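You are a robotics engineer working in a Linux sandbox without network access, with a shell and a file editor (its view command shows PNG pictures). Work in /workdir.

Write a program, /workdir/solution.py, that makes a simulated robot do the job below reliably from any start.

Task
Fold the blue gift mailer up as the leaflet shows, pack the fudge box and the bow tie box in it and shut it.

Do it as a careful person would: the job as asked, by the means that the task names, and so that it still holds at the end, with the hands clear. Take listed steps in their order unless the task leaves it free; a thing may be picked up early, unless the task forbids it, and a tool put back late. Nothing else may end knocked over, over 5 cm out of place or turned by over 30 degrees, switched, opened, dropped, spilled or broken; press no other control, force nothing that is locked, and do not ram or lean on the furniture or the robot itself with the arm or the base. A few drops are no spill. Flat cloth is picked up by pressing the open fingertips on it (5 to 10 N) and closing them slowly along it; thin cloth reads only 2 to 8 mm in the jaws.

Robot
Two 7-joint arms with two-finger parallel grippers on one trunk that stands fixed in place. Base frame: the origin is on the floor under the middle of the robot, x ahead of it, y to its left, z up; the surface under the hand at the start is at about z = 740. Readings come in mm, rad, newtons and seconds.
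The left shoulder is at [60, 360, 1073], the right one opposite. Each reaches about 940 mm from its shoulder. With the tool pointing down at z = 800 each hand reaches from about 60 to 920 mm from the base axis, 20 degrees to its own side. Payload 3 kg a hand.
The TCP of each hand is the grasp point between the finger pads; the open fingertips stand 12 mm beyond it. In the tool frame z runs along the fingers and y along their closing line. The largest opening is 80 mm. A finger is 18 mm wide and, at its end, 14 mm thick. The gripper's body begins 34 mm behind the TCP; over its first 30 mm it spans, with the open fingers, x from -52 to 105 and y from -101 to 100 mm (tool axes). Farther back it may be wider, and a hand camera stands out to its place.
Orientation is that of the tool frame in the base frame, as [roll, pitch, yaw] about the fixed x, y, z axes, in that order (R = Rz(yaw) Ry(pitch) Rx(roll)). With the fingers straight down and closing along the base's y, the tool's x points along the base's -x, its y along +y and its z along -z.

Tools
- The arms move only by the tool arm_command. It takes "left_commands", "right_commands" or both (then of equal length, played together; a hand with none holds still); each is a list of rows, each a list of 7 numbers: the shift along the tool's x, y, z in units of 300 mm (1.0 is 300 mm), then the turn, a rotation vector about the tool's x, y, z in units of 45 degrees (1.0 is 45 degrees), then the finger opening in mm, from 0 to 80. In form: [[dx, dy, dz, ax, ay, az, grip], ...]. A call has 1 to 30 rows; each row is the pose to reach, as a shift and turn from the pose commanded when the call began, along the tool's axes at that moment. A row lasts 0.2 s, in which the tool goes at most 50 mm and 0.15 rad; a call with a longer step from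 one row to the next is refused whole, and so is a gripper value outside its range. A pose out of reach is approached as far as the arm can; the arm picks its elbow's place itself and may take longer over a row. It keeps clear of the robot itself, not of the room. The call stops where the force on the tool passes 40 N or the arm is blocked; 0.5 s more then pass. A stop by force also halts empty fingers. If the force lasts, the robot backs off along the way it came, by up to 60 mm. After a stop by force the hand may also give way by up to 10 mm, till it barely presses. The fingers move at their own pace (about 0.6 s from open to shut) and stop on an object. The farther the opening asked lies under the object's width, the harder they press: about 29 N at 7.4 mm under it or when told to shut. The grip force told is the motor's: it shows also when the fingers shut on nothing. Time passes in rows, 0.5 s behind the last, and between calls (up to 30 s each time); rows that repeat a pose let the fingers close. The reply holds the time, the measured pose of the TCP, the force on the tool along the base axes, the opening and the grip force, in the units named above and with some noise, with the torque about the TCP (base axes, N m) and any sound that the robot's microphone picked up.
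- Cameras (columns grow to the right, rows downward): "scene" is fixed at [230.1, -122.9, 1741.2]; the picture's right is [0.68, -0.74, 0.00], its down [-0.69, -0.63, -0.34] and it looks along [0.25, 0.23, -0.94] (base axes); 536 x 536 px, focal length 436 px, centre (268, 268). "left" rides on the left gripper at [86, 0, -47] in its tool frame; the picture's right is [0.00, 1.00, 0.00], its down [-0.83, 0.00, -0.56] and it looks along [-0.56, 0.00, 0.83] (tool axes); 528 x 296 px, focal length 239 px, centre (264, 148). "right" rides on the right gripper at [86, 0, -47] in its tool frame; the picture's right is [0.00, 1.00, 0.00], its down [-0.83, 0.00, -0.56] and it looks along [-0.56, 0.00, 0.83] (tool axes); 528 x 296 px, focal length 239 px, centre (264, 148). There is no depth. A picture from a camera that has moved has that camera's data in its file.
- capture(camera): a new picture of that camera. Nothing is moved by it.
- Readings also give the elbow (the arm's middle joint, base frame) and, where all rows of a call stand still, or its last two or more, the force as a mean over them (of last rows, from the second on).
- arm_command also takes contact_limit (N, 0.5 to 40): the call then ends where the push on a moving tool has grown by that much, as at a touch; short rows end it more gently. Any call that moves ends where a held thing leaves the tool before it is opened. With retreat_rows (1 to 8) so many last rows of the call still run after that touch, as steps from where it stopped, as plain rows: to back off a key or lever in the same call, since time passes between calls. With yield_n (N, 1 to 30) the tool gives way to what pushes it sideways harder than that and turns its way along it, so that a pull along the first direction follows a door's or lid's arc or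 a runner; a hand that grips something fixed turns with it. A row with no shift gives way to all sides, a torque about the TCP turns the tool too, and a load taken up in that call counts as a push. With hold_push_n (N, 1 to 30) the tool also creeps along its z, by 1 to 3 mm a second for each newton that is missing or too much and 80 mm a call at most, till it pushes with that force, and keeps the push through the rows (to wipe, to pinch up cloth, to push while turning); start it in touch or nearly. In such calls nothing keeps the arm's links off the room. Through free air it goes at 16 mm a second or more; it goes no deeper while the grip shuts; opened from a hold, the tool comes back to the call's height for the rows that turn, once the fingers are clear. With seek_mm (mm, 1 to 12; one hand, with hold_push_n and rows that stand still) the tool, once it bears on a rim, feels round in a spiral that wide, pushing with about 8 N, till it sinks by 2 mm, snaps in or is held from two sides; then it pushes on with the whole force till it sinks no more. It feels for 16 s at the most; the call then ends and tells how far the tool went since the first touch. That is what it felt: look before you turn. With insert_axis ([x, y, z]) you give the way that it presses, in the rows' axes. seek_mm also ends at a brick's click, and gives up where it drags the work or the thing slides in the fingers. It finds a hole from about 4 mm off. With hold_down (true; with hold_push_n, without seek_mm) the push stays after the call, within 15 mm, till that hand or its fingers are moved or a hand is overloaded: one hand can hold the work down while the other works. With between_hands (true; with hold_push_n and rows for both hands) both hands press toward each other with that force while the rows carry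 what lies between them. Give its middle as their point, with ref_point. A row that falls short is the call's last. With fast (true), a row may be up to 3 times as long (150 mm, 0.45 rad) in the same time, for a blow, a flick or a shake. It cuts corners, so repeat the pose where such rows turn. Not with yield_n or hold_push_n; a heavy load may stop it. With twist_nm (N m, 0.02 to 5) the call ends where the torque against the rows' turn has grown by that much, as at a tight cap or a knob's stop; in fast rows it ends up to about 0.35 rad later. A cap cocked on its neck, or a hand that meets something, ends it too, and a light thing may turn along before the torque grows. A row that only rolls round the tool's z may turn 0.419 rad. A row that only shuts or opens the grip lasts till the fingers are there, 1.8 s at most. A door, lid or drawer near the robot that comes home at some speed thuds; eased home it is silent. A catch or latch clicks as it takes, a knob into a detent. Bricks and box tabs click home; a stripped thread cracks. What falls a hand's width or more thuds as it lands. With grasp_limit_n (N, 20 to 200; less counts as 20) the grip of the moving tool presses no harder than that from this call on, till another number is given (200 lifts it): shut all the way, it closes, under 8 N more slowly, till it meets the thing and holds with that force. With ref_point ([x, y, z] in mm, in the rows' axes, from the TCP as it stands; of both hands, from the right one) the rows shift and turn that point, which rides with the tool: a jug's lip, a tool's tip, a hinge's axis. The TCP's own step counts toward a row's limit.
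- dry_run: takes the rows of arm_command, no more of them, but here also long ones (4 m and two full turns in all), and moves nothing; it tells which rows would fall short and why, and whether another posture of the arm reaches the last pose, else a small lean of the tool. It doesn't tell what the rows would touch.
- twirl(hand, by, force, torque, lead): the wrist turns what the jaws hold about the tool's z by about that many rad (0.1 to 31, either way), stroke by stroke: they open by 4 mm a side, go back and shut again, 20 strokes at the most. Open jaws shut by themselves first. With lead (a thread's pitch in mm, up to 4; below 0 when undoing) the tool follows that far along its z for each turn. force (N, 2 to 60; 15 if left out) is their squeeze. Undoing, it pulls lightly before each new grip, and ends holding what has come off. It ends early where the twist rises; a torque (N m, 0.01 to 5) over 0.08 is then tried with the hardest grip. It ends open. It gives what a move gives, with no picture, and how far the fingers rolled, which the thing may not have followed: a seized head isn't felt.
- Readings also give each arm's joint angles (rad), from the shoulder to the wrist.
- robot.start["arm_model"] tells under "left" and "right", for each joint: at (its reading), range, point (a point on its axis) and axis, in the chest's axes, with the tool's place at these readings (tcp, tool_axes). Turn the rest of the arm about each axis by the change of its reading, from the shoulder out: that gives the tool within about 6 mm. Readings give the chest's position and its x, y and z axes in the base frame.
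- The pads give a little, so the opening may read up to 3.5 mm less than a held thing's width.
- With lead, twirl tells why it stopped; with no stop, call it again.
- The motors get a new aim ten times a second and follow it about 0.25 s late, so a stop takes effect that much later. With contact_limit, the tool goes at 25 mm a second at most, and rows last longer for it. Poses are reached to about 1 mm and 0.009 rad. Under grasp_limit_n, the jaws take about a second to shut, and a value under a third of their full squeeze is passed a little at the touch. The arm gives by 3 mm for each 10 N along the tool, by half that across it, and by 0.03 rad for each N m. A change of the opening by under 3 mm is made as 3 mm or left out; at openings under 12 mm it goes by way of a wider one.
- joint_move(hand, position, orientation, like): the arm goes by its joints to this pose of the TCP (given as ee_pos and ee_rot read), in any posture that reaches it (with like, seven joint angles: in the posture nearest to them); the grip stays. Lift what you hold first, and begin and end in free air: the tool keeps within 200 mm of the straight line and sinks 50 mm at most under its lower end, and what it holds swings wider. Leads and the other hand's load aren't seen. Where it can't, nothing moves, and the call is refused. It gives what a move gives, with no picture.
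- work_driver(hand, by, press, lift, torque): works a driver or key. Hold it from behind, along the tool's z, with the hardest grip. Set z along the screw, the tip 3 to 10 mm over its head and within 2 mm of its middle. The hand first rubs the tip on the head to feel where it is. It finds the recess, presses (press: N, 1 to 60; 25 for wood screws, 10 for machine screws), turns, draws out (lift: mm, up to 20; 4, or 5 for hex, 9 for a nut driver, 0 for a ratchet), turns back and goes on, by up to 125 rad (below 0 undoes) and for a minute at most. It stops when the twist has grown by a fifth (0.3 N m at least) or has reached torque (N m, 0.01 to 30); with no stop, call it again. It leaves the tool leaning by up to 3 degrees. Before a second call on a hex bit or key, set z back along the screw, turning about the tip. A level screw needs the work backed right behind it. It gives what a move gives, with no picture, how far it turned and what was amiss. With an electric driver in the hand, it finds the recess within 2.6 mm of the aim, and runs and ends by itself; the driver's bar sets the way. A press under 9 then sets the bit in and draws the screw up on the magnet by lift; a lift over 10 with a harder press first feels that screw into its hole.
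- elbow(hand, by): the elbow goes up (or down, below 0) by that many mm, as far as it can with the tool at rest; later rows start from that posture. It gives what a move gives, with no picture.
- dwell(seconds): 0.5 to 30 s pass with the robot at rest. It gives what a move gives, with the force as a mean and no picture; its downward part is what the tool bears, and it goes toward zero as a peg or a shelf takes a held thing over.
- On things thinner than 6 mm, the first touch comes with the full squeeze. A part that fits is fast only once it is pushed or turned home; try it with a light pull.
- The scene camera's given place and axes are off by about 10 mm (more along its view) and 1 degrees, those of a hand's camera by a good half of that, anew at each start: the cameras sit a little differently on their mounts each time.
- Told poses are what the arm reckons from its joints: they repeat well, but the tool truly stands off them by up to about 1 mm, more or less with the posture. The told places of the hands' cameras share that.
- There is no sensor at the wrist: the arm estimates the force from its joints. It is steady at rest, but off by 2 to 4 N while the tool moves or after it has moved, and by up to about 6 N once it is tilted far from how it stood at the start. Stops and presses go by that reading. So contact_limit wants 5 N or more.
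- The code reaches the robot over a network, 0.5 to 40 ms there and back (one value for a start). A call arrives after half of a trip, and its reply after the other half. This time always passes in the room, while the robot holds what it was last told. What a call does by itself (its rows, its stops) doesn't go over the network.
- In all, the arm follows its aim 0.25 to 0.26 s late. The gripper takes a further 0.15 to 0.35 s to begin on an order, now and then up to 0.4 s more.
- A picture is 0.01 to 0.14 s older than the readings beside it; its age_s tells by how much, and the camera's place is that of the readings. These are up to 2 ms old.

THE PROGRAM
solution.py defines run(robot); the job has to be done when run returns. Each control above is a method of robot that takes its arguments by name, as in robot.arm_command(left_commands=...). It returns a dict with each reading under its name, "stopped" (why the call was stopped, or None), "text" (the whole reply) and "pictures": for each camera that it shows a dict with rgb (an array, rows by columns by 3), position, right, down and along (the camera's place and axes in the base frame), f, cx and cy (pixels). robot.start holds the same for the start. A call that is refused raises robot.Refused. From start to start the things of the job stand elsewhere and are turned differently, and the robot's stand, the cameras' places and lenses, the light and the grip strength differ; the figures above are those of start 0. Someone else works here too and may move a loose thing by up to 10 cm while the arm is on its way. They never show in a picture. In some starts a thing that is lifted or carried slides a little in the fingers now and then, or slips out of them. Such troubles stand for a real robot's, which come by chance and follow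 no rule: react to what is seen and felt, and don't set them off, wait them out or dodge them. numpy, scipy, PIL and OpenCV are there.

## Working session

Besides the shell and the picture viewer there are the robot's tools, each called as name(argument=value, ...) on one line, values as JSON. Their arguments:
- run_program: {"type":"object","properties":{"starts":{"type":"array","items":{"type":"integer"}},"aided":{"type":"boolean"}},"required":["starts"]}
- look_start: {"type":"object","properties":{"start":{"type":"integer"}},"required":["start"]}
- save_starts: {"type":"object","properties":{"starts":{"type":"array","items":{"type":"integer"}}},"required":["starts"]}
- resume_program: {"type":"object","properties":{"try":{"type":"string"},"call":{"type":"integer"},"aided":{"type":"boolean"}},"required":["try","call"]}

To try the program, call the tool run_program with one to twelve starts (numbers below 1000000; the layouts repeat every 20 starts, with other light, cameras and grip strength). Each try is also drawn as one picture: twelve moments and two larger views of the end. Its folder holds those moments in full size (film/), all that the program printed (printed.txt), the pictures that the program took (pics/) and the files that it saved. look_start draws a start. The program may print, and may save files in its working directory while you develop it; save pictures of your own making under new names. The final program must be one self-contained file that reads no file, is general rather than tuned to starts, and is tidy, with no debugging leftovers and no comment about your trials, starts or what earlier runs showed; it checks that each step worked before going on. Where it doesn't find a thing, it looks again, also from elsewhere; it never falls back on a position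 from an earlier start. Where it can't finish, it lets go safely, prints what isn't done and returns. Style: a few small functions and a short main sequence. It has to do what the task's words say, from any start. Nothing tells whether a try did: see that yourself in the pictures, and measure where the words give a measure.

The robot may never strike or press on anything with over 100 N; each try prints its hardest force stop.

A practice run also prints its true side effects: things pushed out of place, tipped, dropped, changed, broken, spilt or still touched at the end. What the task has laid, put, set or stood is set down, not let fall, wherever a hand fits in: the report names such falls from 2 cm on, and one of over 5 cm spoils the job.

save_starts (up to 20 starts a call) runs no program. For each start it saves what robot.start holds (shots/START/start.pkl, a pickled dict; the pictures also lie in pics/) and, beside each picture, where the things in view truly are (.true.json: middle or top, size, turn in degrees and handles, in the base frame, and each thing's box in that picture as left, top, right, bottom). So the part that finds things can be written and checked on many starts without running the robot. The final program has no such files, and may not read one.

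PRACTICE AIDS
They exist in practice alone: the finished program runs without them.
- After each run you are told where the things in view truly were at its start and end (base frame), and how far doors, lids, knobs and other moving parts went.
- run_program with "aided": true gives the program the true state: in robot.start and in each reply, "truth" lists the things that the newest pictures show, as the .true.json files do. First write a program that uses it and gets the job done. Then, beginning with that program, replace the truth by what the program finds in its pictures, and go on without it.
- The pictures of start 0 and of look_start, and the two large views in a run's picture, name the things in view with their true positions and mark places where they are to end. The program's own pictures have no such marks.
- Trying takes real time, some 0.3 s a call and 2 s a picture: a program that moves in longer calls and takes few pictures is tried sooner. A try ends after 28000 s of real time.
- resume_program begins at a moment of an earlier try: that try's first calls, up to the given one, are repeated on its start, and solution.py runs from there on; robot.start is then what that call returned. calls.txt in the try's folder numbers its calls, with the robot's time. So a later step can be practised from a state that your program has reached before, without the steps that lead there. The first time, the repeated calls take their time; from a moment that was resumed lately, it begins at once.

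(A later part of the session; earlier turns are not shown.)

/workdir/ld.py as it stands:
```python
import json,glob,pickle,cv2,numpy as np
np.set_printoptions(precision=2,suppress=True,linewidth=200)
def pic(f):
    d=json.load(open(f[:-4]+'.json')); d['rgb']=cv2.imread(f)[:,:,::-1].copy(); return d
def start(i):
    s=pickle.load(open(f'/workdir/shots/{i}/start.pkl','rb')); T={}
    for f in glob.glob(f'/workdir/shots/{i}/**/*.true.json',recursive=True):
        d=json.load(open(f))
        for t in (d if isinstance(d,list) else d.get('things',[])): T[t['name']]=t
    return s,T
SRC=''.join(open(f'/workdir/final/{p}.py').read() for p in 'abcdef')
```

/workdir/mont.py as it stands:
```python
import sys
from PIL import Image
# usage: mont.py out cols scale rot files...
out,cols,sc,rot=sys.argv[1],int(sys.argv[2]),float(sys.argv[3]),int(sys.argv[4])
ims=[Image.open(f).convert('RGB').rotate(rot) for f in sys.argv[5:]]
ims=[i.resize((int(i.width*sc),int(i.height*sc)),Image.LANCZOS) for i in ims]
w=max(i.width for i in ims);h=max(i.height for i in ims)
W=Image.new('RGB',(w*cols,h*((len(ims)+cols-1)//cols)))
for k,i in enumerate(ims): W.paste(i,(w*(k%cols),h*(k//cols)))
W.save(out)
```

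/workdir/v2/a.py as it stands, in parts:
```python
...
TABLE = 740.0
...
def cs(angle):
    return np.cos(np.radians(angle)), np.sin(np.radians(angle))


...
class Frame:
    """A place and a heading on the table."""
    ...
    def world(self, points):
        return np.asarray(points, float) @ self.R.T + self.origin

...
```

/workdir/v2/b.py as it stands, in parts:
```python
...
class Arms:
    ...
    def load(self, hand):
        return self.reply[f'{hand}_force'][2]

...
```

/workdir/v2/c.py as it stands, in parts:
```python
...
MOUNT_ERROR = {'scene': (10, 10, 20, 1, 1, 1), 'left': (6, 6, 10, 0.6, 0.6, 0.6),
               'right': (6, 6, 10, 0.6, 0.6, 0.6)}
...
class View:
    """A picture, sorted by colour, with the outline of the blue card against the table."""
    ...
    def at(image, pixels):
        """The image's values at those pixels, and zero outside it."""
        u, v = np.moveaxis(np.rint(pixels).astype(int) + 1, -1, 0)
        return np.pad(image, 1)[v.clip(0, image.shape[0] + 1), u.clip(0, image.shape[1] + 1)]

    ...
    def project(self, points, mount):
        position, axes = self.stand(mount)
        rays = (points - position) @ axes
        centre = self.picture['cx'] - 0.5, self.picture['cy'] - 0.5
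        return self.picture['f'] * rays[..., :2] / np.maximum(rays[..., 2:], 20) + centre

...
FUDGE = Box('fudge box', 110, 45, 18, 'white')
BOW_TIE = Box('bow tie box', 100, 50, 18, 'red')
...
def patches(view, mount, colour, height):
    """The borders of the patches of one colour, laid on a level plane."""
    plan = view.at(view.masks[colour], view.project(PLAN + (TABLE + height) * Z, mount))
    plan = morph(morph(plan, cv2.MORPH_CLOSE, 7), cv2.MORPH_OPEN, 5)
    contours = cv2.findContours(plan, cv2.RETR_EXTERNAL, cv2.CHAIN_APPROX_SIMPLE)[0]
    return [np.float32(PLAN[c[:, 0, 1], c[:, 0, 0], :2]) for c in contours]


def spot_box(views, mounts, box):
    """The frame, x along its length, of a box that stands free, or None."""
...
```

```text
truly, parts that move: blue gift mailer left inner wall turns from 90 (shut) to 0 (open) degrees: 0 at the start, 0 to 99.9 on the way, 88.9 at the end; blue gift mailer left wall top turns from 90 (shut) to 0 (open) degrees: 0 at the start, -0.4 to 98.5 on the way, 90.5 at the end; blue gift mailer left outer wall turns from 90 (shut) to 0 (open) degrees: -0 at the start, -0 to 90.4 on the way, 89.6 at the end; blue gift mailer left front ear turns from 90 (shut) to 0 (open) degrees: -0 at the start, -10.4 to 145.4 on the way, 89.5 at the end; blue gift mailer left back ear turns from 90 (shut) to 0 (open) degrees: 0 at the start, -3.6 to 139.9 on the way, 89.5 at the end; blue gift mailer right lid wing turns from 90 (shut) to 0 (open) degrees: 0 at the start, -3.7 to 154.4 on the way, 90.8 at the end; blue gift mailer left lid wing turns from 90 (shut) to 0 (open) degrees: 0 at the start, 0 to 153.3 on the way, 90.8 at the end; blue gift mailer front wall turns from 90 (shut) to 0 (open) degrees: 0 at the start, 0 to 141.4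 on the way, 89.2 at the end
Trouble while trying to lay the blank straight: the fingers are not at the middle of the fudge box
Trouble while trying to pack the bow tie box: the fingers came down on the bow tie box
The mailer is folded, packed and shut.

start 103: the program ran to its end; ended at 967 s after 564 calls; force stops 0; side effects: none; picture: runs/109_start103/film.png
truly, at the start (base frame, mm): blue gift mailer middle [424.0, -82.0, 741.0], turned -76.0 degrees; fudge box middle [415.0, -450.0, 749.0], turned 57.0 degrees; blue gift mailer inside top [428.0, -81.0, 743.0], turned -76.0 degrees; bow tie box middle [388.0, 256.0, 749.0], turned 179.0 degrees; blue gift mailer left lid wing middle [568.0, 62.0, 741.0], turned to 0.0 degrees (shut 90.0, open 0.0); blue gift mailer left back ear middle [480.0, 50.0, 741.0], turned to 0.0 degrees (shut 90.0, open 0.0); blue gift mailer lid middle [593.0, -40.0, 741.0], turned to -0.0 degrees (shut 90.0, open 0.0); blue gift mailer tuck flap middle [674.0, -21.0, 741.0], turned to 0.0 degrees (shut 90.0, open 0.0); blue gift mailer left inner wall middle [377.0, 106.0, 741.0], turned to 0.0 degrees (shut 90.0, open 0.0); blue gift mailer left wall top middle [386.0, 73.0, 741.0], turned to 0.0 degrees (shut 90.0, open 0.0); blue gift mailer left outer wall middle [394.0, 39.0, 741.0], turned to -0.0 degrees (shut 90.0, open 0.0); blue gift mailer back wall middle [509.0, -61.0, 741.0], turned to -0.0 degrees (shut 90.0, open 0.0); blue gift mailer right inner wall middle [470.0, -271.0, 741.0], turned to 0.0 degrees (shut 90.0, open 0.0); blue gift mailer right wall top middle [462.0, -237.0, 741.0], turned to 0.0 degrees (shut 90.0, open 0.0); blue gift mailer right outer wall middle [454.0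, -204.0, 741.0], turned to -0.0 degrees (shut 90.0, open 0.0); blue gift mailer right back ear middle [536.0, -173.0, 741.0], turned to 0.0 degrees (shut 90.0, open 0.0)
truly, at the end (base frame, mm): blue gift mailer left wall top middle [425.0, 87.0, 805.0], turned to 90.3 degrees (shut 90.0, open 0.0); blue gift mailer right wall top middle [431.0, -94.0, 805.0], turned to 88.4 degrees (shut 90.0, open 0.0); blue gift mailer left lid wing middle [426.0, 78.0, 780.0], turned to 90.0 degrees (shut 90.0, open 0.0); blue gift mailer right lid wing middle [432.0, -85.0, 780.0], turned to 91.5 degrees (shut 90.0, open 0.0); blue gift mailer left outer wall middle [425.0, 90.0, 773.0], turned to 89.6 degrees (shut 90.0, open 0.0); blue gift mailer left inner wall middle [425.0, 83.0, 773.0], turned to 89.0 degrees (shut 90.0, open 0.0); blue gift mailer right outer wall middle [431.0, -97.0, 773.0], turned to 89.6 degrees (shut 90.0, open 0.0); blue gift mailer right inner wall middle [431.0, -90.0, 774.0], turned to 91.0 degrees (shut 90.0, open 0.0); blue gift mailer lid middle [428.0, -4.0, 803.0], turned to 90.5 degrees (shut 90.0, open 0.0); blue gift mailer tuck flap middle [374.0, -6.0, 773.0], turned to 89.1 degrees (shut 90.0, open 0.0); blue gift mailer front wall middle [371.0, -6.0, 773.0], turned to 89.2 degrees (shut 90.0, open 0.0); blue gift mailer back wall middle [484.0, -2.0, 773.0], turned to 91.1 degrees (shut 90.0, open 0.0)
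truly, parts that move: blue gift mailer left lid wing turns from 90 (shut) to 0 (open) degrees: 0 at the start, 0 to 152.2 on the way, 90 at the end; blue gift mailer left back ear turns from 90 (shut) to 0 (open) degrees: 0 at the start, -3.7 to 139.1 on the way, 89.5 at the end; blue gift mailer lid turns from 90 (shut) to 0 (open) degrees: -0 at the start, -111.6 to 90.5 on the way, 90.5 at the end; blue gift mailer tuck flap turns from 90 (shut) to 0 (open) degrees: 0 at the start, -0.5 to 115.4 on the way, 89.1 at the end; blue gift mailer left inner wall turns from 90 (shut) to 0 (open) degrees: 0 at the start, 0 to 100.4 on the way, 89 at the end; blue gift mailer left wall top turns from 90 (shut) to 0 (open) degrees: 0 at the start, -0.6 to 98.2 on the way, 90.3 at the end; blue gift mailer left outer wall turns from 90 (shut) to 0 (open) degrees: -0 at the start, -0 to 90.4 on the way, 89.6 at the end; blue gift mailer back wall turns from 90 (shut) to 0 (open) degrees: -0 at the start, -0.1 to 137.2 on the way, 91.1 at the end
Trouble while trying to fold the left ears in: it found no way there; nothing moved
The mailer is folded, packed and shut.

start 104: the program ran to its end; ended at 993 s after 571 calls; force stops 1, the hardest at 44 N; side effects: none; picture: runs/109_start104/film.png
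truly, at the start (base frame, mm): blue gift mailer middle [419.0, -171.0, 741.0], turned -58.0 degrees; fudge box middle [389.0, -419.0, 749.0], turned 160.0 degrees; blue gift mailer inside top [422.0, -169.0, 743.0], turned -58.0 degrees; bow tie box middle [418.0, 235.0, 749.0], turned 73.0 degrees; blue gift mailer left lid wing middle [512.0, 10.0, 741.0], turned to 0.0 degrees (shut 90.0, open 0.0); blue gift mailer right front ear middle [405.0, -314.0, 741.0], turned to -0.0 degrees (shut 90.0, open 0.0); blue gift mailer left back ear middle [432.0, -28.0, 741.0], turned to 0.0 degrees (shut 90.0, open 0.0); blue gift mailer lid middle [567.0, -79.0, 741.0], turned to -0.0 degrees (shut 90.0, open 0.0); blue gift mailer right wall top middle [503.0, -307.0, 741.0], turned to 0.0 degrees (shut 90.0, open 0.0); blue gift mailer right inner wall middle [521.0, -336.0, 741.0], turned to 0.0 degrees (shut 90.0, open 0.0); blue gift mailer tuck flap middle [637.0, -36.0, 741.0], turned to 0.0 degrees (shut 90.0, open 0.0); blue gift mailer right outer wall middle [484.0, -277.0, 741.0], turned to -0.0 degrees (shut 90.0, open 0.0); blue gift mailer back wall middle [494.0, -125.0, 741.0], turned to -0.0 degrees (shut 90.0, open 0.0); blue gift mailer front wall middle [344.0, -217.0, 741.0], turned to 0.0 degrees (shut 90.0, open 0.0); blue gift mailer left outer wall middle [353.0, -65.0, 741.0], turned to -0.0 degrees (shut 90.0, open 0.0); blue gift mailer left wall top middle [335.0, -35.0, 741.0], turned to 0.0 degrees (shut 90.0, open 0.0)
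truly, at the end (base frame, mm): blue gift mailer left wall top middle [422.0, 87.0, 804.0], turned to 90.5 degrees (shut 90.0, open 0.0); blue gift mailer right wall top middle [438.0, -93.0, 805.0], turned to 87.6 degrees (shut 90.0, open 0.0); blue gift mailer left lid wing middle [423.0, 79.0, 779.0], turned to 90.0 degrees (shut 90.0, open 0.0); blue gift mailer left outer wall middle [421.0, 90.0, 773.0], turned to 89.6 degrees (shut 90.0, open 0.0); blue gift mailer right lid wing middle [438.0, -84.0, 779.0], turned to 91.3 degrees (shut 90.0, open 0.0); blue gift mailer left inner wall middle [422.0, 83.0, 773.0], turned to 88.9 degrees (shut 90.0, open 0.0); blue gift mailer right outer wall middle [438.0, -96.0, 773.0], turned to 89.6 degrees (shut 90.0, open 0.0); blue gift mailer right inner wall middle [437.0, -89.0, 774.0], turned to 91.8 degrees (shut 90.0, open 0.0); blue gift mailer lid middle [430.0, -3.0, 803.0], turned to 90.8 degrees (shut 90.0, open 0.0); blue gift mailer front wall middle [373.0, -8.0, 773.0], turned to 89.2 degrees (shut 90.0, open 0.0); blue gift mailer tuck flap middle [376.0, -8.0, 773.0], turned to 88.8 degrees (shut 90.0, open 0.0); blue gift mailer back wall middle [485.0, 2.0, 773.0], turned to 91.2 degrees (shut 90.0, open 0.0)
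truly, parts that move: blue gift mailer left lid wing turns from 90 (shut) to 0 (open) degrees: 0 at the start, 0 to 152.1 on the way, 90 at the end; blue gift mailer right front ear turns from 90 (shut) to 0 (open) degrees: -0 at the start, -1.9 to 146.4 on the way, 89.5 at the end; blue gift mailer left back ear turns from 90 (shut) to 0 (open) degrees: 0 at the start, -3.9 to 137 on the way, 89.5 at the end; blue gift mailer lid turns from 90 (shut) to 0 (open) degrees: -0 at the start, -113.1 to 90.8 on the way, 90.8 at the end; blue gift mailer right wall top turns from 90 (shut) to 0 (open) degrees: 0 at the start, -0.3 to 88.9 on the way, 87.6 at the end; blue gift mailer right inner wall turns from 90 (shut) to 0 (open) degrees: 0 at the start, 0 to 122.8 on the way, 91.8 at the end; blue gift mailer tuck flap turns from 90 (shut) to 0 (open) degrees: 0 at the start, -0.4 to 116.2 on the way, 88.8 at the end; blue gift mailer right outer wall turns from 90 (shut) to 0 (open) degrees: -0 at the start, -0 to 93.9 on the way, 89.6 at the end
The mailer is folded, packed and shut.

start 105: the program ran to its end; ended at 964 s after 560 calls; force stops 0; side effects: none; picture: runs/109_start105/film.png
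truly, at the start (base frame, mm): blue gift mailer middle [440.0, -50.0, 741.0], turned -79.0 degrees; fudge box middle [471.0, -379.0, 749.0], turned 122.0 degrees; blue gift mailer inside top [444.0, -50.0, 743.0], turned -79.0 degrees; bow tie box middle [454.0, 330.0, 749.0], turned -56.0 degrees; blue gift mailer left lid wing middle [593.0, 85.0, 741.0], turned to 0.0 degrees (shut 90.0, open 0.0); blue gift mailer left back ear middle [504.0, 79.0, 741.0], turned to 0.0 degrees (shut 90.0, open 0.0); blue gift mailer left inner wall middle [404.0, 141.0, 741.0], turned to 0.0 degrees (shut 90.0, open 0.0); blue gift mailer left wall top middle [411.0, 107.0, 741.0], turned to 0.0 degrees (shut 90.0, open 0.0); blue gift mailer left outer wall middle [417.0, 73.0, 741.0], turned to -0.0 degrees (shut 90.0, open 0.0); blue gift mailer right inner wall middle [476.0, -241.0, 741.0], turned to 0.0 degrees (shut 90.0, open 0.0); blue gift mailer lid middle [612.0, -18.0, 741.0], turned to -0.0 degrees (shut 90.0, open 0.0); blue gift mailer right wall top middle [470.0, -207.0, 741.0], turned to 0.0 degrees (shut 90.0, open 0.0); blue gift mailer tuck flap middle [693.0, -3.0, 741.0], turned to 0.0 degrees (shut 90.0, open 0.0); blue gift mailer back wall middle [527.0, -34.0, 741.0], turned to -0.0 degrees (shut 90.0, open 0.0); blue gift mailer right outer wall middle [463.0, -173.0, 741.0], turned to -0.0 degrees (shut 90.0, open 0.0); blue gift mailer right front ear middle [376.0, -179.0, 741.0], turned to -0.0 degrees (shut 90.0, open 0.0)
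truly, at the end (base frame, mm): blue gift mailer right wall top middle [440.0, -94.0, 805.0], turned to 88.7 degrees (shut 90.0, open 0.0); blue gift mailer left wall top middle [438.0, 86.0, 805.0], turned to 89.3 degrees (shut 90.0, open 0.0); blue gift mailer right lid wing middle [441.0, -86.0, 779.0], turned to 90.7 degrees (shut 90.0, open 0.0); blue gift mailer left lid wing middle [439.0, 78.0, 779.0], turned to 89.7 degrees (shut 90.0, open 0.0); blue gift mailer right outer wall middle [440.0, -98.0, 773.0], turned to 89.6 degrees (shut 90.0, open 0.0); blue gift mailer left outer wall middle [438.0, 89.0, 773.0], turned to 89.6 degrees (shut 90.0, open 0.0); blue gift mailer right inner wall middle [440.0, -90.0, 774.0], turned to 90.6 degrees (shut 90.0, open 0.0); blue gift mailer left inner wall middle [438.0, 82.0, 774.0], turned to 90.0 degrees (shut 90.0, open 0.0); blue gift mailer lid middle [439.0, -4.0, 802.0], turned to 91.3 degrees (shut 90.0, open 0.0); blue gift mailer front wall middle [382.0, -5.0, 773.0], turned to 89.3 degrees (shut 90.0, open 0.0); blue gift mailer back wall middle [495.0, -4.0, 773.0], turned to 91.1 degrees (shut 90.0, open 0.0)
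truly, parts that move: blue gift mailer left lid wing turns from 90 (shut) to 0 (open) degrees: 0 at the start, 0 to 152.1 on the way, 89.7 at the end; blue gift mailer left back ear turns from 90 (shut) to 0 (open) degrees: 0 at the start, -3.7 to 138.7 on the way, 89.5 at the end; blue gift mailer left inner wall turns from 90 (shut) to 0 (open) degrees: 0 at the start, 0 to 110.2 on the way, 90 at the end; blue gift mailer left wall top turns from 90 (shut) to 0 (open) degrees: 0 at the start, -0.3 to 99.3 on the way, 89.3 at the end; blue gift mailer left outer wall turns from 90 (shut) to 0 (open) degrees: -0 at the start, -0 to 90.4 on the way, 89.6 at the end; blue gift mailer right inner wall turns from 90 (shut) to 0 (open) degrees: 0 at the start, 0 to 118.1 on the way, 90.6 at the end; blue gift mailer lid turns from 90 (shut) to 0 (open) degrees: -0 at the start, -112.9 to 91.3 on the way, 91.3 at the end; blue gift mailer right wall top turns from 90 (shut) to 0 (open) degrees: 0 at the start, -0.3 to 90 on the way, 88.7 at the end
The mailer is folded, packed and shut.

start 106: the program ran to its end; ended at 972 s after 559 calls; force stops 0; side effects: none; picture: runs/109_start106/film.png
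truly, at the start (base frame, mm): blue gift mailer middle [523.0, 156.0, 741.0], turned -112.0 degrees; fudge box middle [493.0, -289.0, 749.0], turned -62.0 degrees; blue gift mailer inside top [526.0, 154.0, 743.0], turned -112.0 degrees; bow tie box middle [500.0, 454.0, 749.0], turned -113.0 degrees; blue gift mailer left front ear middle [485.0, 295.0, 741.0], turned to -0.0 degrees (shut 90.0, open 0.0); blue gift mailer left outer wall middle [569.0, 272.0, 741.0], turned to -0.0 degrees (shut 90.0, open 0.0); blue gift mailer right back ear middle [561.0, 17.0, 741.0], turned to 0.0 degrees (shut 90.0, open 0.0); blue gift mailer left wall top middle [582.0, 304.0, 741.0], turned to 0.0 degrees (shut 90.0, open 0.0); blue gift mailer right lid wing middle [646.0, -7.0, 741.0], turned to 0.0 degrees (shut 90.0, open 0.0); blue gift mailer front wall middle [441.0, 188.0, 741.0], turned to 0.0 degrees (shut 90.0, open 0.0); blue gift mailer left inner wall middle [594.0, 336.0, 741.0], turned to 0.0 degrees (shut 90.0, open 0.0); blue gift mailer right wall top middle [464.0, 7.0, 741.0], turned to 0.0 degrees (shut 90.0, open 0.0); blue gift mailer right outer wall middle [477.0, 40.0, 741.0], turned to -0.0 degrees (shut 90.0, open 0.0); blue gift mailer right inner wall middle [451.0, -25.0, 741.0], turned to 0.0 degrees (shut 90.0, open 0.0); blue gift mailer left back ear middle [646.0, 231.0, 741.0], turned to 0.0 degrees (shut 90.0, open 0.0); blue gift mailer back wall middle [605.0, 123.0, 741.0], turned to -0.0 degrees (shut 90.0, open 0.0)
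truly, at the end (base frame, mm): blue gift mailer right wall top middle [453.0, -91.0, 805.0], turned to 88.6 degrees (shut 90.0, open 0.0); blue gift mailer left wall top middle [456.0, 89.0, 805.0], turned to 89.6 degrees (shut 90.0, open 0.0); blue gift mailer right lid wing middle [454.0, -83.0, 779.0], turned to 91.1 degrees (shut 90.0, open 0.0); blue gift mailer left lid wing middle [457.0, 80.0, 779.0], turned to 91.2 degrees (shut 90.0, open 0.0); blue gift mailer right outer wall middle [453.0, -95.0, 773.0], turned to 89.6 degrees (shut 90.0, open 0.0); blue gift mailer left outer wall middle [456.0, 92.0, 773.0], turned to 89.6 degrees (shut 90.0, open 0.0); blue gift mailer right inner wall middle [453.0, -87.0, 774.0], turned to 90.7 degrees (shut 90.0, open 0.0); blue gift mailer left inner wall middle [456.0, 85.0, 774.0], turned to 89.7 degrees (shut 90.0, open 0.0); blue gift mailer lid middle [455.0, -1.0, 802.0], turned to 91.2 degrees (shut 90.0, open 0.0); blue gift mailer front wall middle [398.0, 0.0, 773.0], turned to 89.2 degrees (shut 90.0, open 0.0); blue gift mailer tuck flap middle [401.0, 0.0, 772.0], turned to 88.4 degrees (shut 90.0, open 0.0); blue gift mailer back wall middle [510.0, -2.0, 773.0], turned to 91.1 degrees (shut 90.0, open 0.0)
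truly, parts that move: blue gift mailer left front ear turns from 90 (shut) to 0 (open) degrees: -0 at the start, -6.7 to 147.2 on the way, 89.5 at the end; blue gift mailer left outer wall turns from 90 (shut) to 0 (open) degrees: -0 at the start, -0 to 90.4 on the way, 89.6 at the end; blue gift mailer right back ear turns from 90 (shut) to 0 (open) degrees: 0 at the start, -1.1 to 141.6 on the way, 89.5 at the end; blue gift mailer left wall top turns from 90 (shut) to 0 (open) degrees: 0 at the start, -0.3 to 99.2 on the way, 89.6 at the end; blue gift mailer right lid wing turns from 90 (shut) to 0 (open) degrees: 0 at the start, -3.4 to 154.1 on the way, 91.1 at the end; blue gift mailer front wall turns from 90 (shut) to 0 (open) degrees: 0 at the start, 0 to 139.6 on the way, 89.2 at the end; blue gift mailer left inner wall turns from 90 (shut) to 0 (open) degrees: 0 at the start, 0 to 101.4 on the way, 89.7 at the end; blue gift mailer right wall top turns from 90 (shut) to 0 (open) degrees: 0 at the start, -0.3 to 89.9 on the way, 88.6 at the end
The mailer is folded, packed and shut.

start 107: the program ran to its end; ended at 1008 s after 596 calls; force stops 0; side effects: none; picture: runs/109_start107/film.png
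truly, at the start (base frame, mm): blue gift mailer middle [519.0, 3.0, 741.0], turned -81.0 degrees; fudge box middle [550.0, -271.0, 749.0], turned -144.0 degrees; blue gift mailer inside top [523.0, 3.0, 743.0], turned -81.0 degrees; bow tie box middle [505.0, 346.0, 749.0], turned -176.0 degrees; blue gift mailer right inner wall middle [550.0, -189.0, 741.0], turned to 0.0 degrees (shut 90.0, open 0.0); blue gift mailer right wall top middle [545.0, -155.0, 741.0], turned to 0.0 degrees (shut 90.0, open 0.0); blue gift mailer right outer wall middle [539.0, -121.0, 741.0], turned to -0.0 degrees (shut 90.0, open 0.0); blue gift mailer right back ear middle [623.0, -97.0, 741.0], turned to 0.0 degrees (shut 90.0, open 0.0); blue gift mailer right front ear middle [452.0, -125.0, 741.0], turned to -0.0 degrees (shut 90.0, open 0.0); blue gift mailer left inner wall middle [488.0, 194.0, 741.0], turned to 0.0 degrees (shut 90.0, open 0.0); blue gift mailer left wall top middle [493.0, 161.0, 741.0], turned to 0.0 degrees (shut 90.0, open 0.0); blue gift mailer right lid wing middle [709.0, -73.0, 741.0], turned to 0.0 degrees (shut 90.0, open 0.0); blue gift mailer left outer wall middle [499.0, 126.0, 741.0], turned to -0.0 degrees (shut 90.0, open 0.0); blue gift mailer left back ear middle [586.0, 130.0, 741.0], turned to 0.0 degrees (shut 90.0, open 0.0); blue gift mailer left front ear middle [415.0, 102.0, 741.0], turned to -0.0 degrees (shut 90.0, open 0.0); blue gift mailer back wall middle [606.0, 17.0, 741.0], turned to -0.0 degrees (shut 90.0, open 0.0)
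truly, at the end (base frame, mm): blue gift mailer left wall top middle [448.0, 89.0, 805.0], turned to 90.1 degrees (shut 90.0, open 0.0); blue gift mailer right wall top middle [452.0, -92.0, 805.0], turned to 88.3 degrees (shut 90.0, open 0.0); blue gift mailer left lid wing middle [449.0, 80.0, 780.0], turned to 91.1 degrees (shut 90.0, open 0.0); blue gift mailer right lid wing middle [452.0, -83.0, 780.0], turned to 90.8 degrees (shut 90.0, open 0.0); blue gift mailer left outer wall middle [448.0, 92.0, 773.0], turned to 89.6 degrees (shut 90.0, open 0.0); blue gift mailer right outer wall middle [452.0, -95.0, 773.0], turned to 89.6 degrees (shut 90.0, open 0.0); blue gift mailer left inner wall middle [448.0, 85.0, 774.0], turned to 89.2 degrees (shut 90.0, open 0.0); blue gift mailer right inner wall middle [452.0, -88.0, 774.0], turned to 91.0 degrees (shut 90.0, open 0.0); blue gift mailer lid middle [450.0, -1.0, 803.0], turned to 90.6 degrees (shut 90.0, open 0.0); blue gift mailer tuck flap middle [396.0, -3.0, 773.0], turned to 89.0 degrees (shut 90.0, open 0.0); blue gift mailer front wall middle [393.0, -3.0, 773.0], turned to 89.2 degrees (shut 90.0, open 0.0); blue gift mailer back wall middle [506.0, 0.0, 773.0], turned to 91.1 degrees (shut 90.0, open 0.0)
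truly, parts that move: blue gift mailer right inner wall turns from 90 (shut) to 0 (open) degrees: 0 at the start, 0 to 116.3 on the way, 91 at the end; blue gift mailer right wall top turns from 90 (shut) to 0 (open) degrees: 0 at the start, -0.3 to 89.6 on the way, 88.3 at the end; blue gift mailer right outer wall turns from 90 (shut) to 0 (open) degrees: -0 at the start, -0 to 93.2 on the way, 89.6 at the end; blue gift mailer right back ear turns from 90 (shut) to 0 (open) degrees: 0 at the start, -1.1 to 144.5 on the way, 89.5 at the end; blue gift mailer right front ear turns from 90 (shut) to 0 (open) degrees: -0 at the start, -6.9 to 148.1 on the way, 89.5 at the end; blue gift mailer left inner wall turns from 90 (shut) to 0 (open) degrees: 0 at the start, 0 to 100.1 on the way, 89.2 at the end; blue gift mailer left wall top turns from 90 (shut) to 0 (open) degrees: 0 at the start, -0.3 to 99.3 on the way, 90.1 at the end; blue gift mailer right lid wing turns from 90 (shut) to 0 (open) degrees: 0 at the start, -3.7 to 154.2 on the way, 90.8 at the end
Trouble while trying to lay the blank straight: the fingers did not close on the fudge box
The mailer is folded, packed and shut.

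start 108: the program ran to its end; ended at 969 s after 560 calls; force stops 0; side effects: none; picture: runs/109_start108/film.png
truly, at the start (base frame, mm): blue gift mailer middle [428.0, -54.0, 741.0], turned -89.0 degrees; fudge box middle [421.0, -389.0, 749.0], turned 80.0 degrees; blue gift mailer inside top [432.0, -54.0, 743.0], turned -89.0 degrees; bow tie box middle [427.0, 271.0, 749.0], turned 61.0 degrees; blue gift mailer right inner wall middle [431.0, -248.0, 741.0], turned to 0.0 degrees (shut 90.0, open 0.0); blue gift mailer right back ear middle [517.0, -168.0, 741.0], turned to 0.0 degrees (shut 90.0, open 0.0); blue gift mailer right wall top middle [431.0, -214.0, 741.0], turned to 0.0 degrees (shut 90.0, open 0.0); blue gift mailer right outer wall middle [430.0, -179.0, 741.0], turned to -0.0 degrees (shut 90.0, open 0.0); blue gift mailer right lid wing middle [605.0, -156.0, 741.0], turned to 0.0 degrees (shut 90.0, open 0.0); blue gift mailer right front ear middle [343.0, -171.0, 741.0], turned to -0.0 degrees (shut 90.0, open 0.0); blue gift mailer left inner wall middle [424.0, 140.0, 741.0], turned to 0.0 degrees (shut 90.0, open 0.0); blue gift mailer left back ear middle [512.0, 62.0, 741.0], turned to 0.0 degrees (shut 90.0, open 0.0); blue gift mailer back wall middle [516.0, -53.0, 741.0], turned to -0.0 degrees (shut 90.0, open 0.0); blue gift mailer left wall top middle [425.0, 106.0, 741.0], turned to 0.0 degrees (shut 90.0, open 0.0); blue gift mailer left lid wing middle [601.0, 54.0, 741.0], turned to 0.0 degrees (shut 90.0, open 0.0); blue gift mailer lid middle [602.0, -51.0, 741.0], turned to -0.0 degrees (shut 90.0, open 0.0)
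truly, at the end (base frame, mm): blue gift mailer right wall top middle [430.0, -94.0, 805.0], turned to 88.5 degrees (shut 90.0, open 0.0); blue gift mailer left wall top middle [429.0, 86.0, 805.0], turned to 89.5 degrees (shut 90.0, open 0.0); blue gift mailer right lid wing middle [431.0, -86.0, 780.0], turned to 90.9 degrees (shut 90.0, open 0.0); blue gift mailer left lid wing middle [430.0, 77.0, 780.0], turned to 91.5 degrees (shut 90.0, open 0.0); blue gift mailer right outer wall middle [430.0, -98.0, 773.0], turned to 89.6 degrees (shut 90.0, open 0.0); blue gift mailer left outer wall middle [429.0, 89.0, 773.0], turned to 89.6 degrees (shut 90.0, open 0.0); blue gift mailer right inner wall middle [430.0, -91.0, 774.0], turned to 90.8 degrees (shut 90.0, open 0.0); blue gift mailer left inner wall middle [429.0, 82.0, 774.0], turned to 89.9 degrees (shut 90.0, open 0.0); blue gift mailer lid middle [430.0, -4.0, 803.0], turned to 90.6 degrees (shut 90.0, open 0.0); blue gift mailer tuck flap middle [376.0, -4.0, 773.0], turned to 89.0 degrees (shut 90.0, open 0.0); blue gift mailer front wall middle [373.0, -4.0, 773.0], turned to 89.4 degrees (shut 90.0, open 0.0); blue gift mailer back wall middle [486.0, -4.0, 773.0], turned to 91.0 degrees (shut 90.0, open 0.0)
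truly, parts that move: blue gift mailer right inner wall turns from 90 (shut) to 0 (open) degrees: 0 at the start, 0 to 114.6 on the way, 90.8 at the end; blue gift mailer right back ear turns from 90 (shut) to 0 (open) degrees: 0 at the start, -1.1 to 140.9 on the way, 89.5 at the end; blue gift mailer right wall top turns from 90 (shut) to 0 (open) degrees: 0 at the start, -0.3 to 89.7 on the way, 88.5 at the end; blue gift mailer right outer wall turns from 90 (shut) to 0 (open) degrees: -0 at the start, -0 to 92.9 on the way, 89.6 at the end; blue gift mailer right lid wing turns from 90 (shut) to 0 (open) degrees: 0 at the start, -3.7 to 153.8 on the way, 90.9 at the end; blue gift mailer right front ear turns from 90 (shut) to 0 (open) degrees: -0 at the start, -6.7 to 150.7 on the way, 89.5 at the end; blue gift mailer left inner wall turns from 90 (shut) to 0 (open) degrees: 0 at the start, 0 to 100.1 on the way, 89.9 at the end; blue gift mailer left back ear turns from 90 (shut) to 0 (open) degrees: 0 at the start, -3.6 to 140.3 on the way, 89.5 at the end
The mailer is folded, packed and shut.

start 109: the program ran to its end; ended at 1004 s after 587 calls; force stops 0; side effects: none; picture: runs/109_start109/film.png
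truly, at the start (base frame, mm): blue gift mailer middle [628.0, -5.0, 741.0], turned -156.0 degrees; fudge box middle [601.0, -362.0, 749.0], turned -154.0 degrees; blue gift mailer inside top [629.0, -9.0, 743.0], turned -156.0 degrees; bow tie box middle [634.0, 264.0, 749.0], turned 26.0 degrees; blue gift mailer right lid wing middle [603.0, -208.0, 741.0], turned to 0.0 degrees (shut 90.0, open 0.0); blue gift mailer right back ear middle [558.0, -131.0, 741.0], turned to 0.0 degrees (shut 90.0, open 0.0); blue gift mailer lid middle [699.0, -164.0, 741.0], turned to -0.0 degrees (shut 90.0, open 0.0); blue gift mailer tuck flap middle [733.0, -240.0, 741.0], turned to 0.0 degrees (shut 90.0, open 0.0); blue gift mailer back wall middle [664.0, -85.0, 741.0], turned to -0.0 degrees (shut 90.0, open 0.0); blue gift mailer left front ear middle [697.0, 121.0, 741.0], turned to -0.0 degrees (shut 90.0, open 0.0); blue gift mailer front wall middle [592.0, 75.0, 741.0], turned to 0.0 degrees (shut 90.0, open 0.0); blue gift mailer right outer wall middle [514.0, -56.0, 741.0], turned to -0.0 degrees (shut 90.0, open 0.0); blue gift mailer right wall top middle [482.0, -70.0, 741.0], turned to 0.0 degrees (shut 90.0, open 0.0); blue gift mailer right inner wall middle [451.0, -84.0, 741.0], turned to 0.0 degrees (shut 90.0, open 0.0); blue gift mailer left lid wing middle [795.0, -122.0, 741.0], turned to 0.0 degrees (shut 90.0, open 0.0); blue gift mailer left outer wall middle [742.0, 46.0, 741.0], turned to -0.0 degrees (shut 90.0, open 0.0)
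truly, at the end (base frame, mm): blue gift mailer right wall top middle [506.0, -147.0, 805.0], turned to 88.8 degrees (shut 90.0, open 0.0); blue gift mailer left wall top middle [545.0, 29.0, 804.0], turned to 91.6 degrees (shut 90.0, open 0.0); blue gift mailer right lid wing middle [509.0, -139.0, 779.0], turned to 90.1 degrees (shut 90.0, open 0.0); blue gift mailer right outer wall middle [506.0, -151.0, 773.0], turned to 89.6 degrees (shut 90.0, open 0.0); blue gift mailer right inner wall middle [507.0, -144.0, 774.0], turned to 90.6 degrees (shut 90.0, open 0.0); blue gift mailer left lid wing middle [544.0, 21.0, 779.0], turned to 89.8 degrees (shut 90.0, open 0.0); blue gift mailer left outer wall middle [546.0, 32.0, 773.0], turned to 89.6 degrees (shut 90.0, open 0.0); blue gift mailer left inner wall middle [545.0, 25.0, 773.0], turned to 87.7 degrees (shut 90.0, open 0.0); blue gift mailer lid middle [526.0, -59.0, 803.0], turned to 90.7 degrees (shut 90.0, open 0.0); blue gift mailer front wall middle [470.0, -47.0, 773.0], turned to 89.2 degrees (shut 90.0, open 0.0); blue gift mailer tuck flap middle [473.0, -48.0, 773.0], turned to 89.0 degrees (shut 90.0, open 0.0); blue gift mailer back wall middle [580.0, -71.0, 773.0], turned to 91.2 degrees (shut 90.0, open 0.0)
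truly, parts that move: blue gift mailer right lid wing turns from 90 (shut) to 0 (open) degrees: 0 at the start, -3.6 to 152.7 on the way, 90.1 at the end; blue gift mailer right back ear turns from 90 (shut) to 0 (open) degrees: 0 at the start, -1.1 to 140.2 on the way, 89.5 at the end; blue gift mailer lid turns from 90 (shut) to 0 (open) degrees: -0 at the start, -112.7 to 90.7 on the way, 90.7 at the end; blue gift mailer tuck flap turns from 90 (shut) to 0 (open) degrees: 0 at the start, 0 to 116.2 on the way, 89 at the end; blue gift mailer back wall turns from 90 (shut) to 0 (open) degrees: -0 at the start, -0 to 137.2 on the way, 91.2 at the end; blue gift mailer left front ear turns from 90 (shut) to 0 (open) degrees: -0 at the start, -5.3 to 148 on the way, 89.5 at the end; blue gift mailer front wall turns from 90 (shut) to 0 (open) degrees: 0 at the start, 0 to 138.5 on the way, 89.2 at the end; blue gift mailer right outer wall turns from 90 (shut) to 0 (open) degrees: -0 at the start, -0 to 93.5 on the way, 89.6 at the end
Trouble while trying to lay the blank straight: the fingers came down on the fudge box
The mailer is folded, packed and shut.
```

```bash
cd /workdir && cat > chk.py <<'E'
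import sys,glob,cv2,numpy as np
T=[]
for r in sorted(glob.glob(f'runs/{sys.argv[1]}_*')):
    fs=sorted(glob.glob(r+'/pics/*.png')); col=[]
    for i in (-14,-11,-1):
        im=cv2.imread(fs[i])[20:290,130:400]; im=np.uint8(255*(im/255.)**0.6); col.append(cv2.resize(im,(150,150),interpolation=cv2.INTER_AREA))
    c=np.vstack(col); cv2.putText(c,r.split('start')[1],(2,12),0,.45,(0,255,255),1); T.append(c)
cv2.imwrite('chk.png',np.hstack(T))
E
python3 chk.py 109
```

```text
(no output)
```

View /workdir/chk.png

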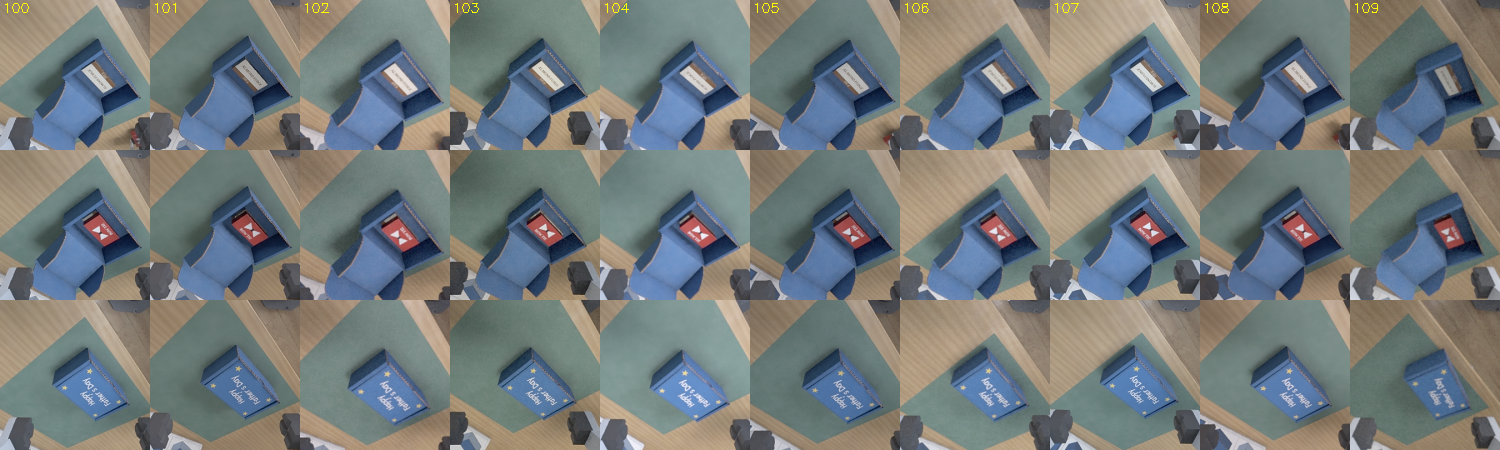

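```bash
cd /workdir && cat > t_b.py <<'E'
from ld import *
exec(SRC)
M={c:np.zeros(6) for c in MOUNT_ERROR}
for r,box,cam in ((102,FUDGE,'right'),(102,BOW_TIE,'left'),(107,FUDGE,'right'),(109,FUDGE,'right')):
    o=[]
    for f in sorted(glob.glob(f'runs/109_start{r}/pics/*_{cam}.png')):
        p=pic(f)
        if abs(p['position'][2]-949)<12:
            s=spot_box([View(cam,p)],M,box); o.append(f"{f.split('/')[-1][:3]}:{s and s.place.round().tolist()}")
    print(r,box.name,*o)
E
python3 t_b.py; grep -n -i "refus\|stop" runs/109_start103/calls.txt runs/109_start104/calls.txt | head -5; sed -n '183,232p' runs/109_start103/calls.txt | awk '{printf "%s:%s:%s ", $1,$2,substr($4,1,3)}'
```

```text
102 fudge box 026:[457.0, -321.0, 45.0] 063:[456.0, -319.0, 45.0] 577:[479.0, -338.0, 180.0]
102 bow tie box 082:None 607:[470.0, 338.0, 180.0] 633:[487.0, 394.0, 178.0]
107 fudge box 026:[549.0, -276.0, 36.0] 062:[495.0, -355.0, 37.0] 538:[466.0, -342.0, 180.0]
109 fudge box 020:None 023:[606.0, -362.0, 27.0] 525:None 528:[536.0, -324.0, 28.0]
183:313.8:cap 184:314.0:cap 185:314.1:cap 186:316.3:arm 187:318.6:joi 188:320.5:arm 189:322.1:arm 190:323.8:arm 191:324.9:arm 192:325.9:arm 193:326.8:arm 194:326.8:cap 195:327.1:cap 196:328.6:arm 197:333.2:joi 198:336.3:arm 199:340.2:arm 200:344.8:dwe 201:347.7:arm 202:352.9:arm 203:354.4:arm 204:358.9:dwe 205:360.5:arm 206:362.0:arm 207:362.9:arm 208:364.7:arm 209:365.8:arm 210:367.4:arm 211:369.0:arm 212:372.5:joi 213:373.3:arm 214:375.0:arm 215:376.1:arm 216:377.7:arm 217:378.8:arm 218:383.7:joi 219:385.8:arm 220:385.9:cap 221:386.1:cap 222:386.2:cap 223:388.5:arm 224:390.4:joi 225:391.7:arm 226:393.7:joi 227:396.4:arm 228:397.5:arm 229:399.3:arm 230:404.6:arm 231:406.1:arm 232:408.3:arm 
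```

```bash
cd /workdir && ls runs/109_start102/pics | grep right.png | head -14 | tr '\n' ' '; cat > t_o.py <<'E'
from ld import *
exec(SRC)
import sys
def over(f,box):
    P=pic(f); v=View('x',P); A=np.transpose([P[k] for k in('right','down','along')]); R=A@np.linalg.inv(np.transpose([[0,1,0],[-.83,0,-.56],[-.56,0,.83]])); p=np.array(P['position'])-R@(86,0,-47)
    reach=np.arange(-20,82,2); spots=np.array([[(*(p+R@(x,y,0))[:2],TABLE) for y in range(-18,19,3)] for x in reach])
    c=v.at(v.masks[box.colour],v.project(spots,np.zeros(6))).mean(1)
    return ''.join('#' if x>.3 else '.' for x in c)
for r in sorted(glob.glob(f'runs/{sys.argv[1]}_*')):
    for f in sorted(glob.glob(r+'/pics/*_right.png')):
        if json.load(open(f[:-4]+'.json'))['position'][2]<825: print(r[-3:],f.split('/')[-1][:3],over(f,FUDGE))
E
python3 t_o.py 109
```

```text
000_right.png 003_right.png 007_right.png 010_right.png 023_right.png 026_right.png 031_right.png 049_right.png 060_right.png 063_right.png 068_right.png 079_right.png 098_right.png 102_right.png 100 025 ##################################.................
100 508 #####################################..............
101 496 #######################################............
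102 031 ##########################.........................
102 068 ###########################........................
102 581 ####################################...............
103 511 ######################################.............
104 031 ####################################...............
104 516 ####################################...............
105 506 #####################################..............
106 025 #######################################............
106 505 #######################################............
107 067 ###################################................
107 542 ######################################.............
108 505 ###################################................
109 532 ##################################.................
```

```bash
cd /workdir/runs && python3 /workdir/mont.py /workdir/m.png 2 0.9 0 109_start102/pics/026_right.png 109_start102/pics/031_right.png 109_start109/pics/020_right.png 109_start109/pics/525_right.png
```

```text
(no output)
```

View /workdir/m.png

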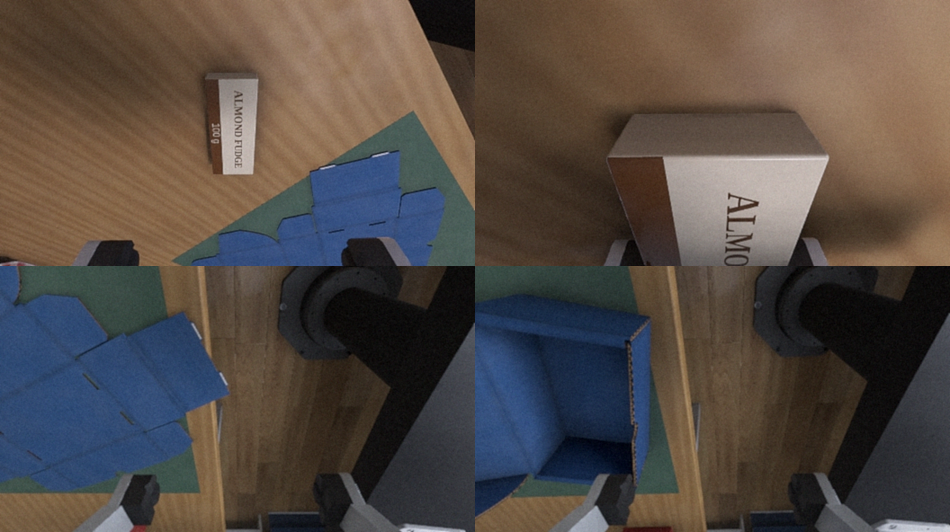

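```bash
cd /workdir && cat > t_c.py <<'E'
from ld import *
exec(SRC)
import sys
from multiprocessing import Pool
def one(f):
    view=View(f.split('_')[-1][:-4],pic(f)); m=np.zeros(6); o=[]
    for box in (FUDGE,BOW_TIE):
        ring = np.clip([(*cs(a), 1) for a in range(0, 360, 10)], -0.7, 0.7) / 0.7*(box.length / 2 + 18, box.width / 2 + 22, box.height)
        for border in patches(view, m, box.colour, 0.75 * box.height):
            centre, size, yaw = cv2.minAreaRect(border)
            spot = Frame(*centre, yaw + 90 * (size[0] < size[1]))
            miss = abs(max(size) - box.length) + max(abs(min(size) - box.width) - 10, 0)
            around = view.project(spot.world(ring), m)
            free, same = (view.at(mask, around).mean() for mask in (view.table | view.masks['blue'], view.masks[box.colour]))
            if miss < 40 and free > 0.7 and same < 0.15:
                inner=view.project(spot.world(ring*(.4,.2,1)),m); ch=2 if box is FUDGE else 0
                o.append((f,box.colour,view.camera,*centre,max(size),min(size),miss,free,same,np.median(view.at(view.rgb[...,ch],inner))/np.median(view.rgb[...,ch][view.masks['wood']]),cv2.contourArea(border)/size[0]/size[1]))
    return o
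fs=sorted(glob.glob('runs/109_*/pics/*.png')+glob.glob('runs/104_*/pics/*.png'))
with Pool(2) as P: C=sum(P.map(one,fs,20),[])
pickle.dump(C,open('cands.pkl','wb')); print(len(fs),len(C))
E
time python3 t_c.py; python3 - <<'E'
import pickle,numpy as np
np.set_printoptions(precision=2,suppress=True,linewidth=200)
C=pickle.load(open('/workdir/cands.pkl','rb'))
for col,s in(('white',-1),('red',1)):
    good=[c for c in C if c[1]==col and 215<s*c[4]<520 and 370<c[3]<690]; bad=[c for c in C if c[1]==col and c not in good]
    for cam in(0,1):
        A=np.array([c[5:] for c in good if (c[2]=='scene')==cam and c[7]<22]); print(col,'scene' if cam else 'hand',len(A),'L W miss free same bright fill'); print(np.percentile(A,[0,3,50,100],axis=0))
    print('bad',len(bad))
    for c in sorted(bad,key=lambda c:c[7])[:8]: print(' ',c[0][5:].replace('/pics',''),np.array(c[3:]))
E
```

```text
1898 770
white hand 83 L W miss free same bright fill
[[109.86  35.     0.17   0.83   0.     1.52   0.59]
 [110.3   36.73   0.49   0.89   0.     1.63   0.75]
 [117.5   42.9    7.5    1.     0.     2.19   0.84]
 [130.81  68.2   20.81   1.     0.03   2.66   0.96]]
white scene 112 L W miss free same bright fill
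[[108.52  34.61   0.     0.86   0.     1.62   0.74]
 [110.    35.     0.     0.89   0.     1.73   0.79]
 [115.    40.52   5.     1.     0.     2.14   0.9 ]
 [120.19  57.5   10.19   1.     0.14   2.83   0.96]]
bad 162
  104_start38/518_left.png [433.75  -5.   110.    42.5    0.     1.     0.     2.35   0.78]
  109_start101/510_left.png [452.5    2.5  110.    35.     0.     1.     0.     1.95   0.89]
  109_start101/511_right.png [455.     5.   110.    35.     0.     1.     0.     1.92   0.86]
  109_start101/529_right.png [456.25   5.   110.    37.5    0.     1.     0.     1.93   0.82]
  109_start103/544_right.png [427.5    0.   110.    35.     0.     0.72   0.03   2.86   0.91]
  104_start36/524_left.png [451.25  -7.5  110.    42.5    0.     1.     0.     1.97   0.79]
  104_start39/514_left.png [460.   -10.   110.    40.     0.     0.94   0.     1.87   0.82]
  104_start53/543_right.png [447.5   -2.5  110.    45.     0.     1.     0.     1.72   0.78]
red hand 101 L W miss free same bright fill
[[ 97.5   47.5    0.     0.72   0.     0.53   0.67]
 [100.    47.5    0.08   0.83   0.     0.77   0.84]
 [105.    52.5    5.95   1.     0.     1.03   0.92]
 [117.57  74.33  17.77   1.     0.     1.28   0.99]]
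red scene 179 L W miss free same bright fill
[[ 98.33  50.97   0.     0.72   0.     0.74   0.64]
 [102.15  51.52   2.15   0.75   0.     0.78   0.78]
 [104.92  54.37   5.     1.     0.     1.05   0.9 ]
 [109.41  75.    20.     1.     0.03   1.38   0.98]]
bad 112
  109_start106/548_scene.png [463.75  -2.5  100.    52.5    0.     1.     0.     1.28   0.92]
  109_start106/559_scene.png [463.75  -2.5  100.    52.5    0.     1.     0.     1.37   0.94]
  104_start38/547_scene.png [437.5  -18.75 102.5   55.     2.5    1.     0.     1.16   0.95]
  104_start38/558_scene.png [437.5  -18.75 102.5   55.     2.5    1.     0.     1.24   0.95]
  109_start100/577_right.png [462.5    1.25  97.5   60.     2.5    0.97   0.     0.46   0.44]
  109_start108/548_scene.png [433.75 -13.75 102.5   52.5    2.5    0.75   0.     1.28   0.98]
  109_start105/575_right.png [446.25  15.   100.    62.5    2.5    0.92   0.     0.52   0.49]
  109_start100/551_scene.png [476.25  -3.75  97.5   47.5    2.5    1.     0.     1.36   0.54]
real	2m4.428s
user	3m59.013s
sys	0m5.361s
```

```bash
cd /workdir && python3 - <<'E'
import pickle,numpy as np
np.set_printoptions(precision=2,suppress=True,linewidth=200)
C=pickle.load(open('/workdir/cands.pkl','rb'))
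for col,s in(('white',-1),('red',1)):
    bad=[c for c in C if c[1]==col and not(215<s*c[4]<520 and 370<c[3]<690) and not(int(c[0].split('/')[-1][:3])>500 and 415<c[3]<560 and -80<c[4]<35) and c[7]<26 and c[8]>.78 and c[9]<.11]
    print(col,len(bad))
    for c in sorted(bad,key=lambda c:c[7])[:9]: print(' ',c[0][5:].replace('/pics',''),np.array(c[3:]))
    if bad: print(np.percentile([c[5:] for c in bad],[0,100],axis=0))
E
```

```text
white 38
  109_start109/600_scene.png [401.97 -27.76 116.56  55.05   6.62   1.     0.     1.3    0.78]
  109_start109/624_scene.png [400.39 -30.54 115.76  56.59   7.35   1.     0.     1.27   0.7 ]
  109_start109/535_scene.png [401.76 -26.85 117.7   55.92   8.62   1.     0.     1.36   0.79]
  109_start109/487_scene.png [401.54 -29.06 118.31  55.56   8.86   1.     0.     1.29   0.78]
  109_start109/053_right.png [ 393.12 -527.31  117.87   56.75    9.63    1.      0.      1.2     0.5 ]
  109_start109/459_scene.png [400.   -30.   115.    60.    10.     0.92   0.08   1.29   0.77]
  109_start109/206_scene.png [401.77 -25.55 120.19  56.04  11.23   1.     0.     1.32   0.82]
  109_start109/516_scene.png [401.71 -25.53 120.19  56.17  11.36   1.     0.     1.29   0.8 ]
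  109_start109/273_scene.png [400.48 -28.82 118.66  58.32  11.98   1.     0.     1.31   0.81]
[[ 88.59  27.5    6.62   0.89   0.     1.2    0.5 ]
 [130.28  62.5   23.98   1.     0.08   1.8    0.82]]
red 2
  109_start101/550_scene.png [490.    63.75 117.5   60.    17.5    1.     0.     1.08   0.88]
  109_start101/539_scene.png [491.19  63.49 117.53  59.98  17.53   1.     0.     1.09   0.88]
[[117.5   59.98  17.5    1.     0.     1.08   0.88]
 [117.53  60.    17.53   1.     0.     1.09   0.88]]
```

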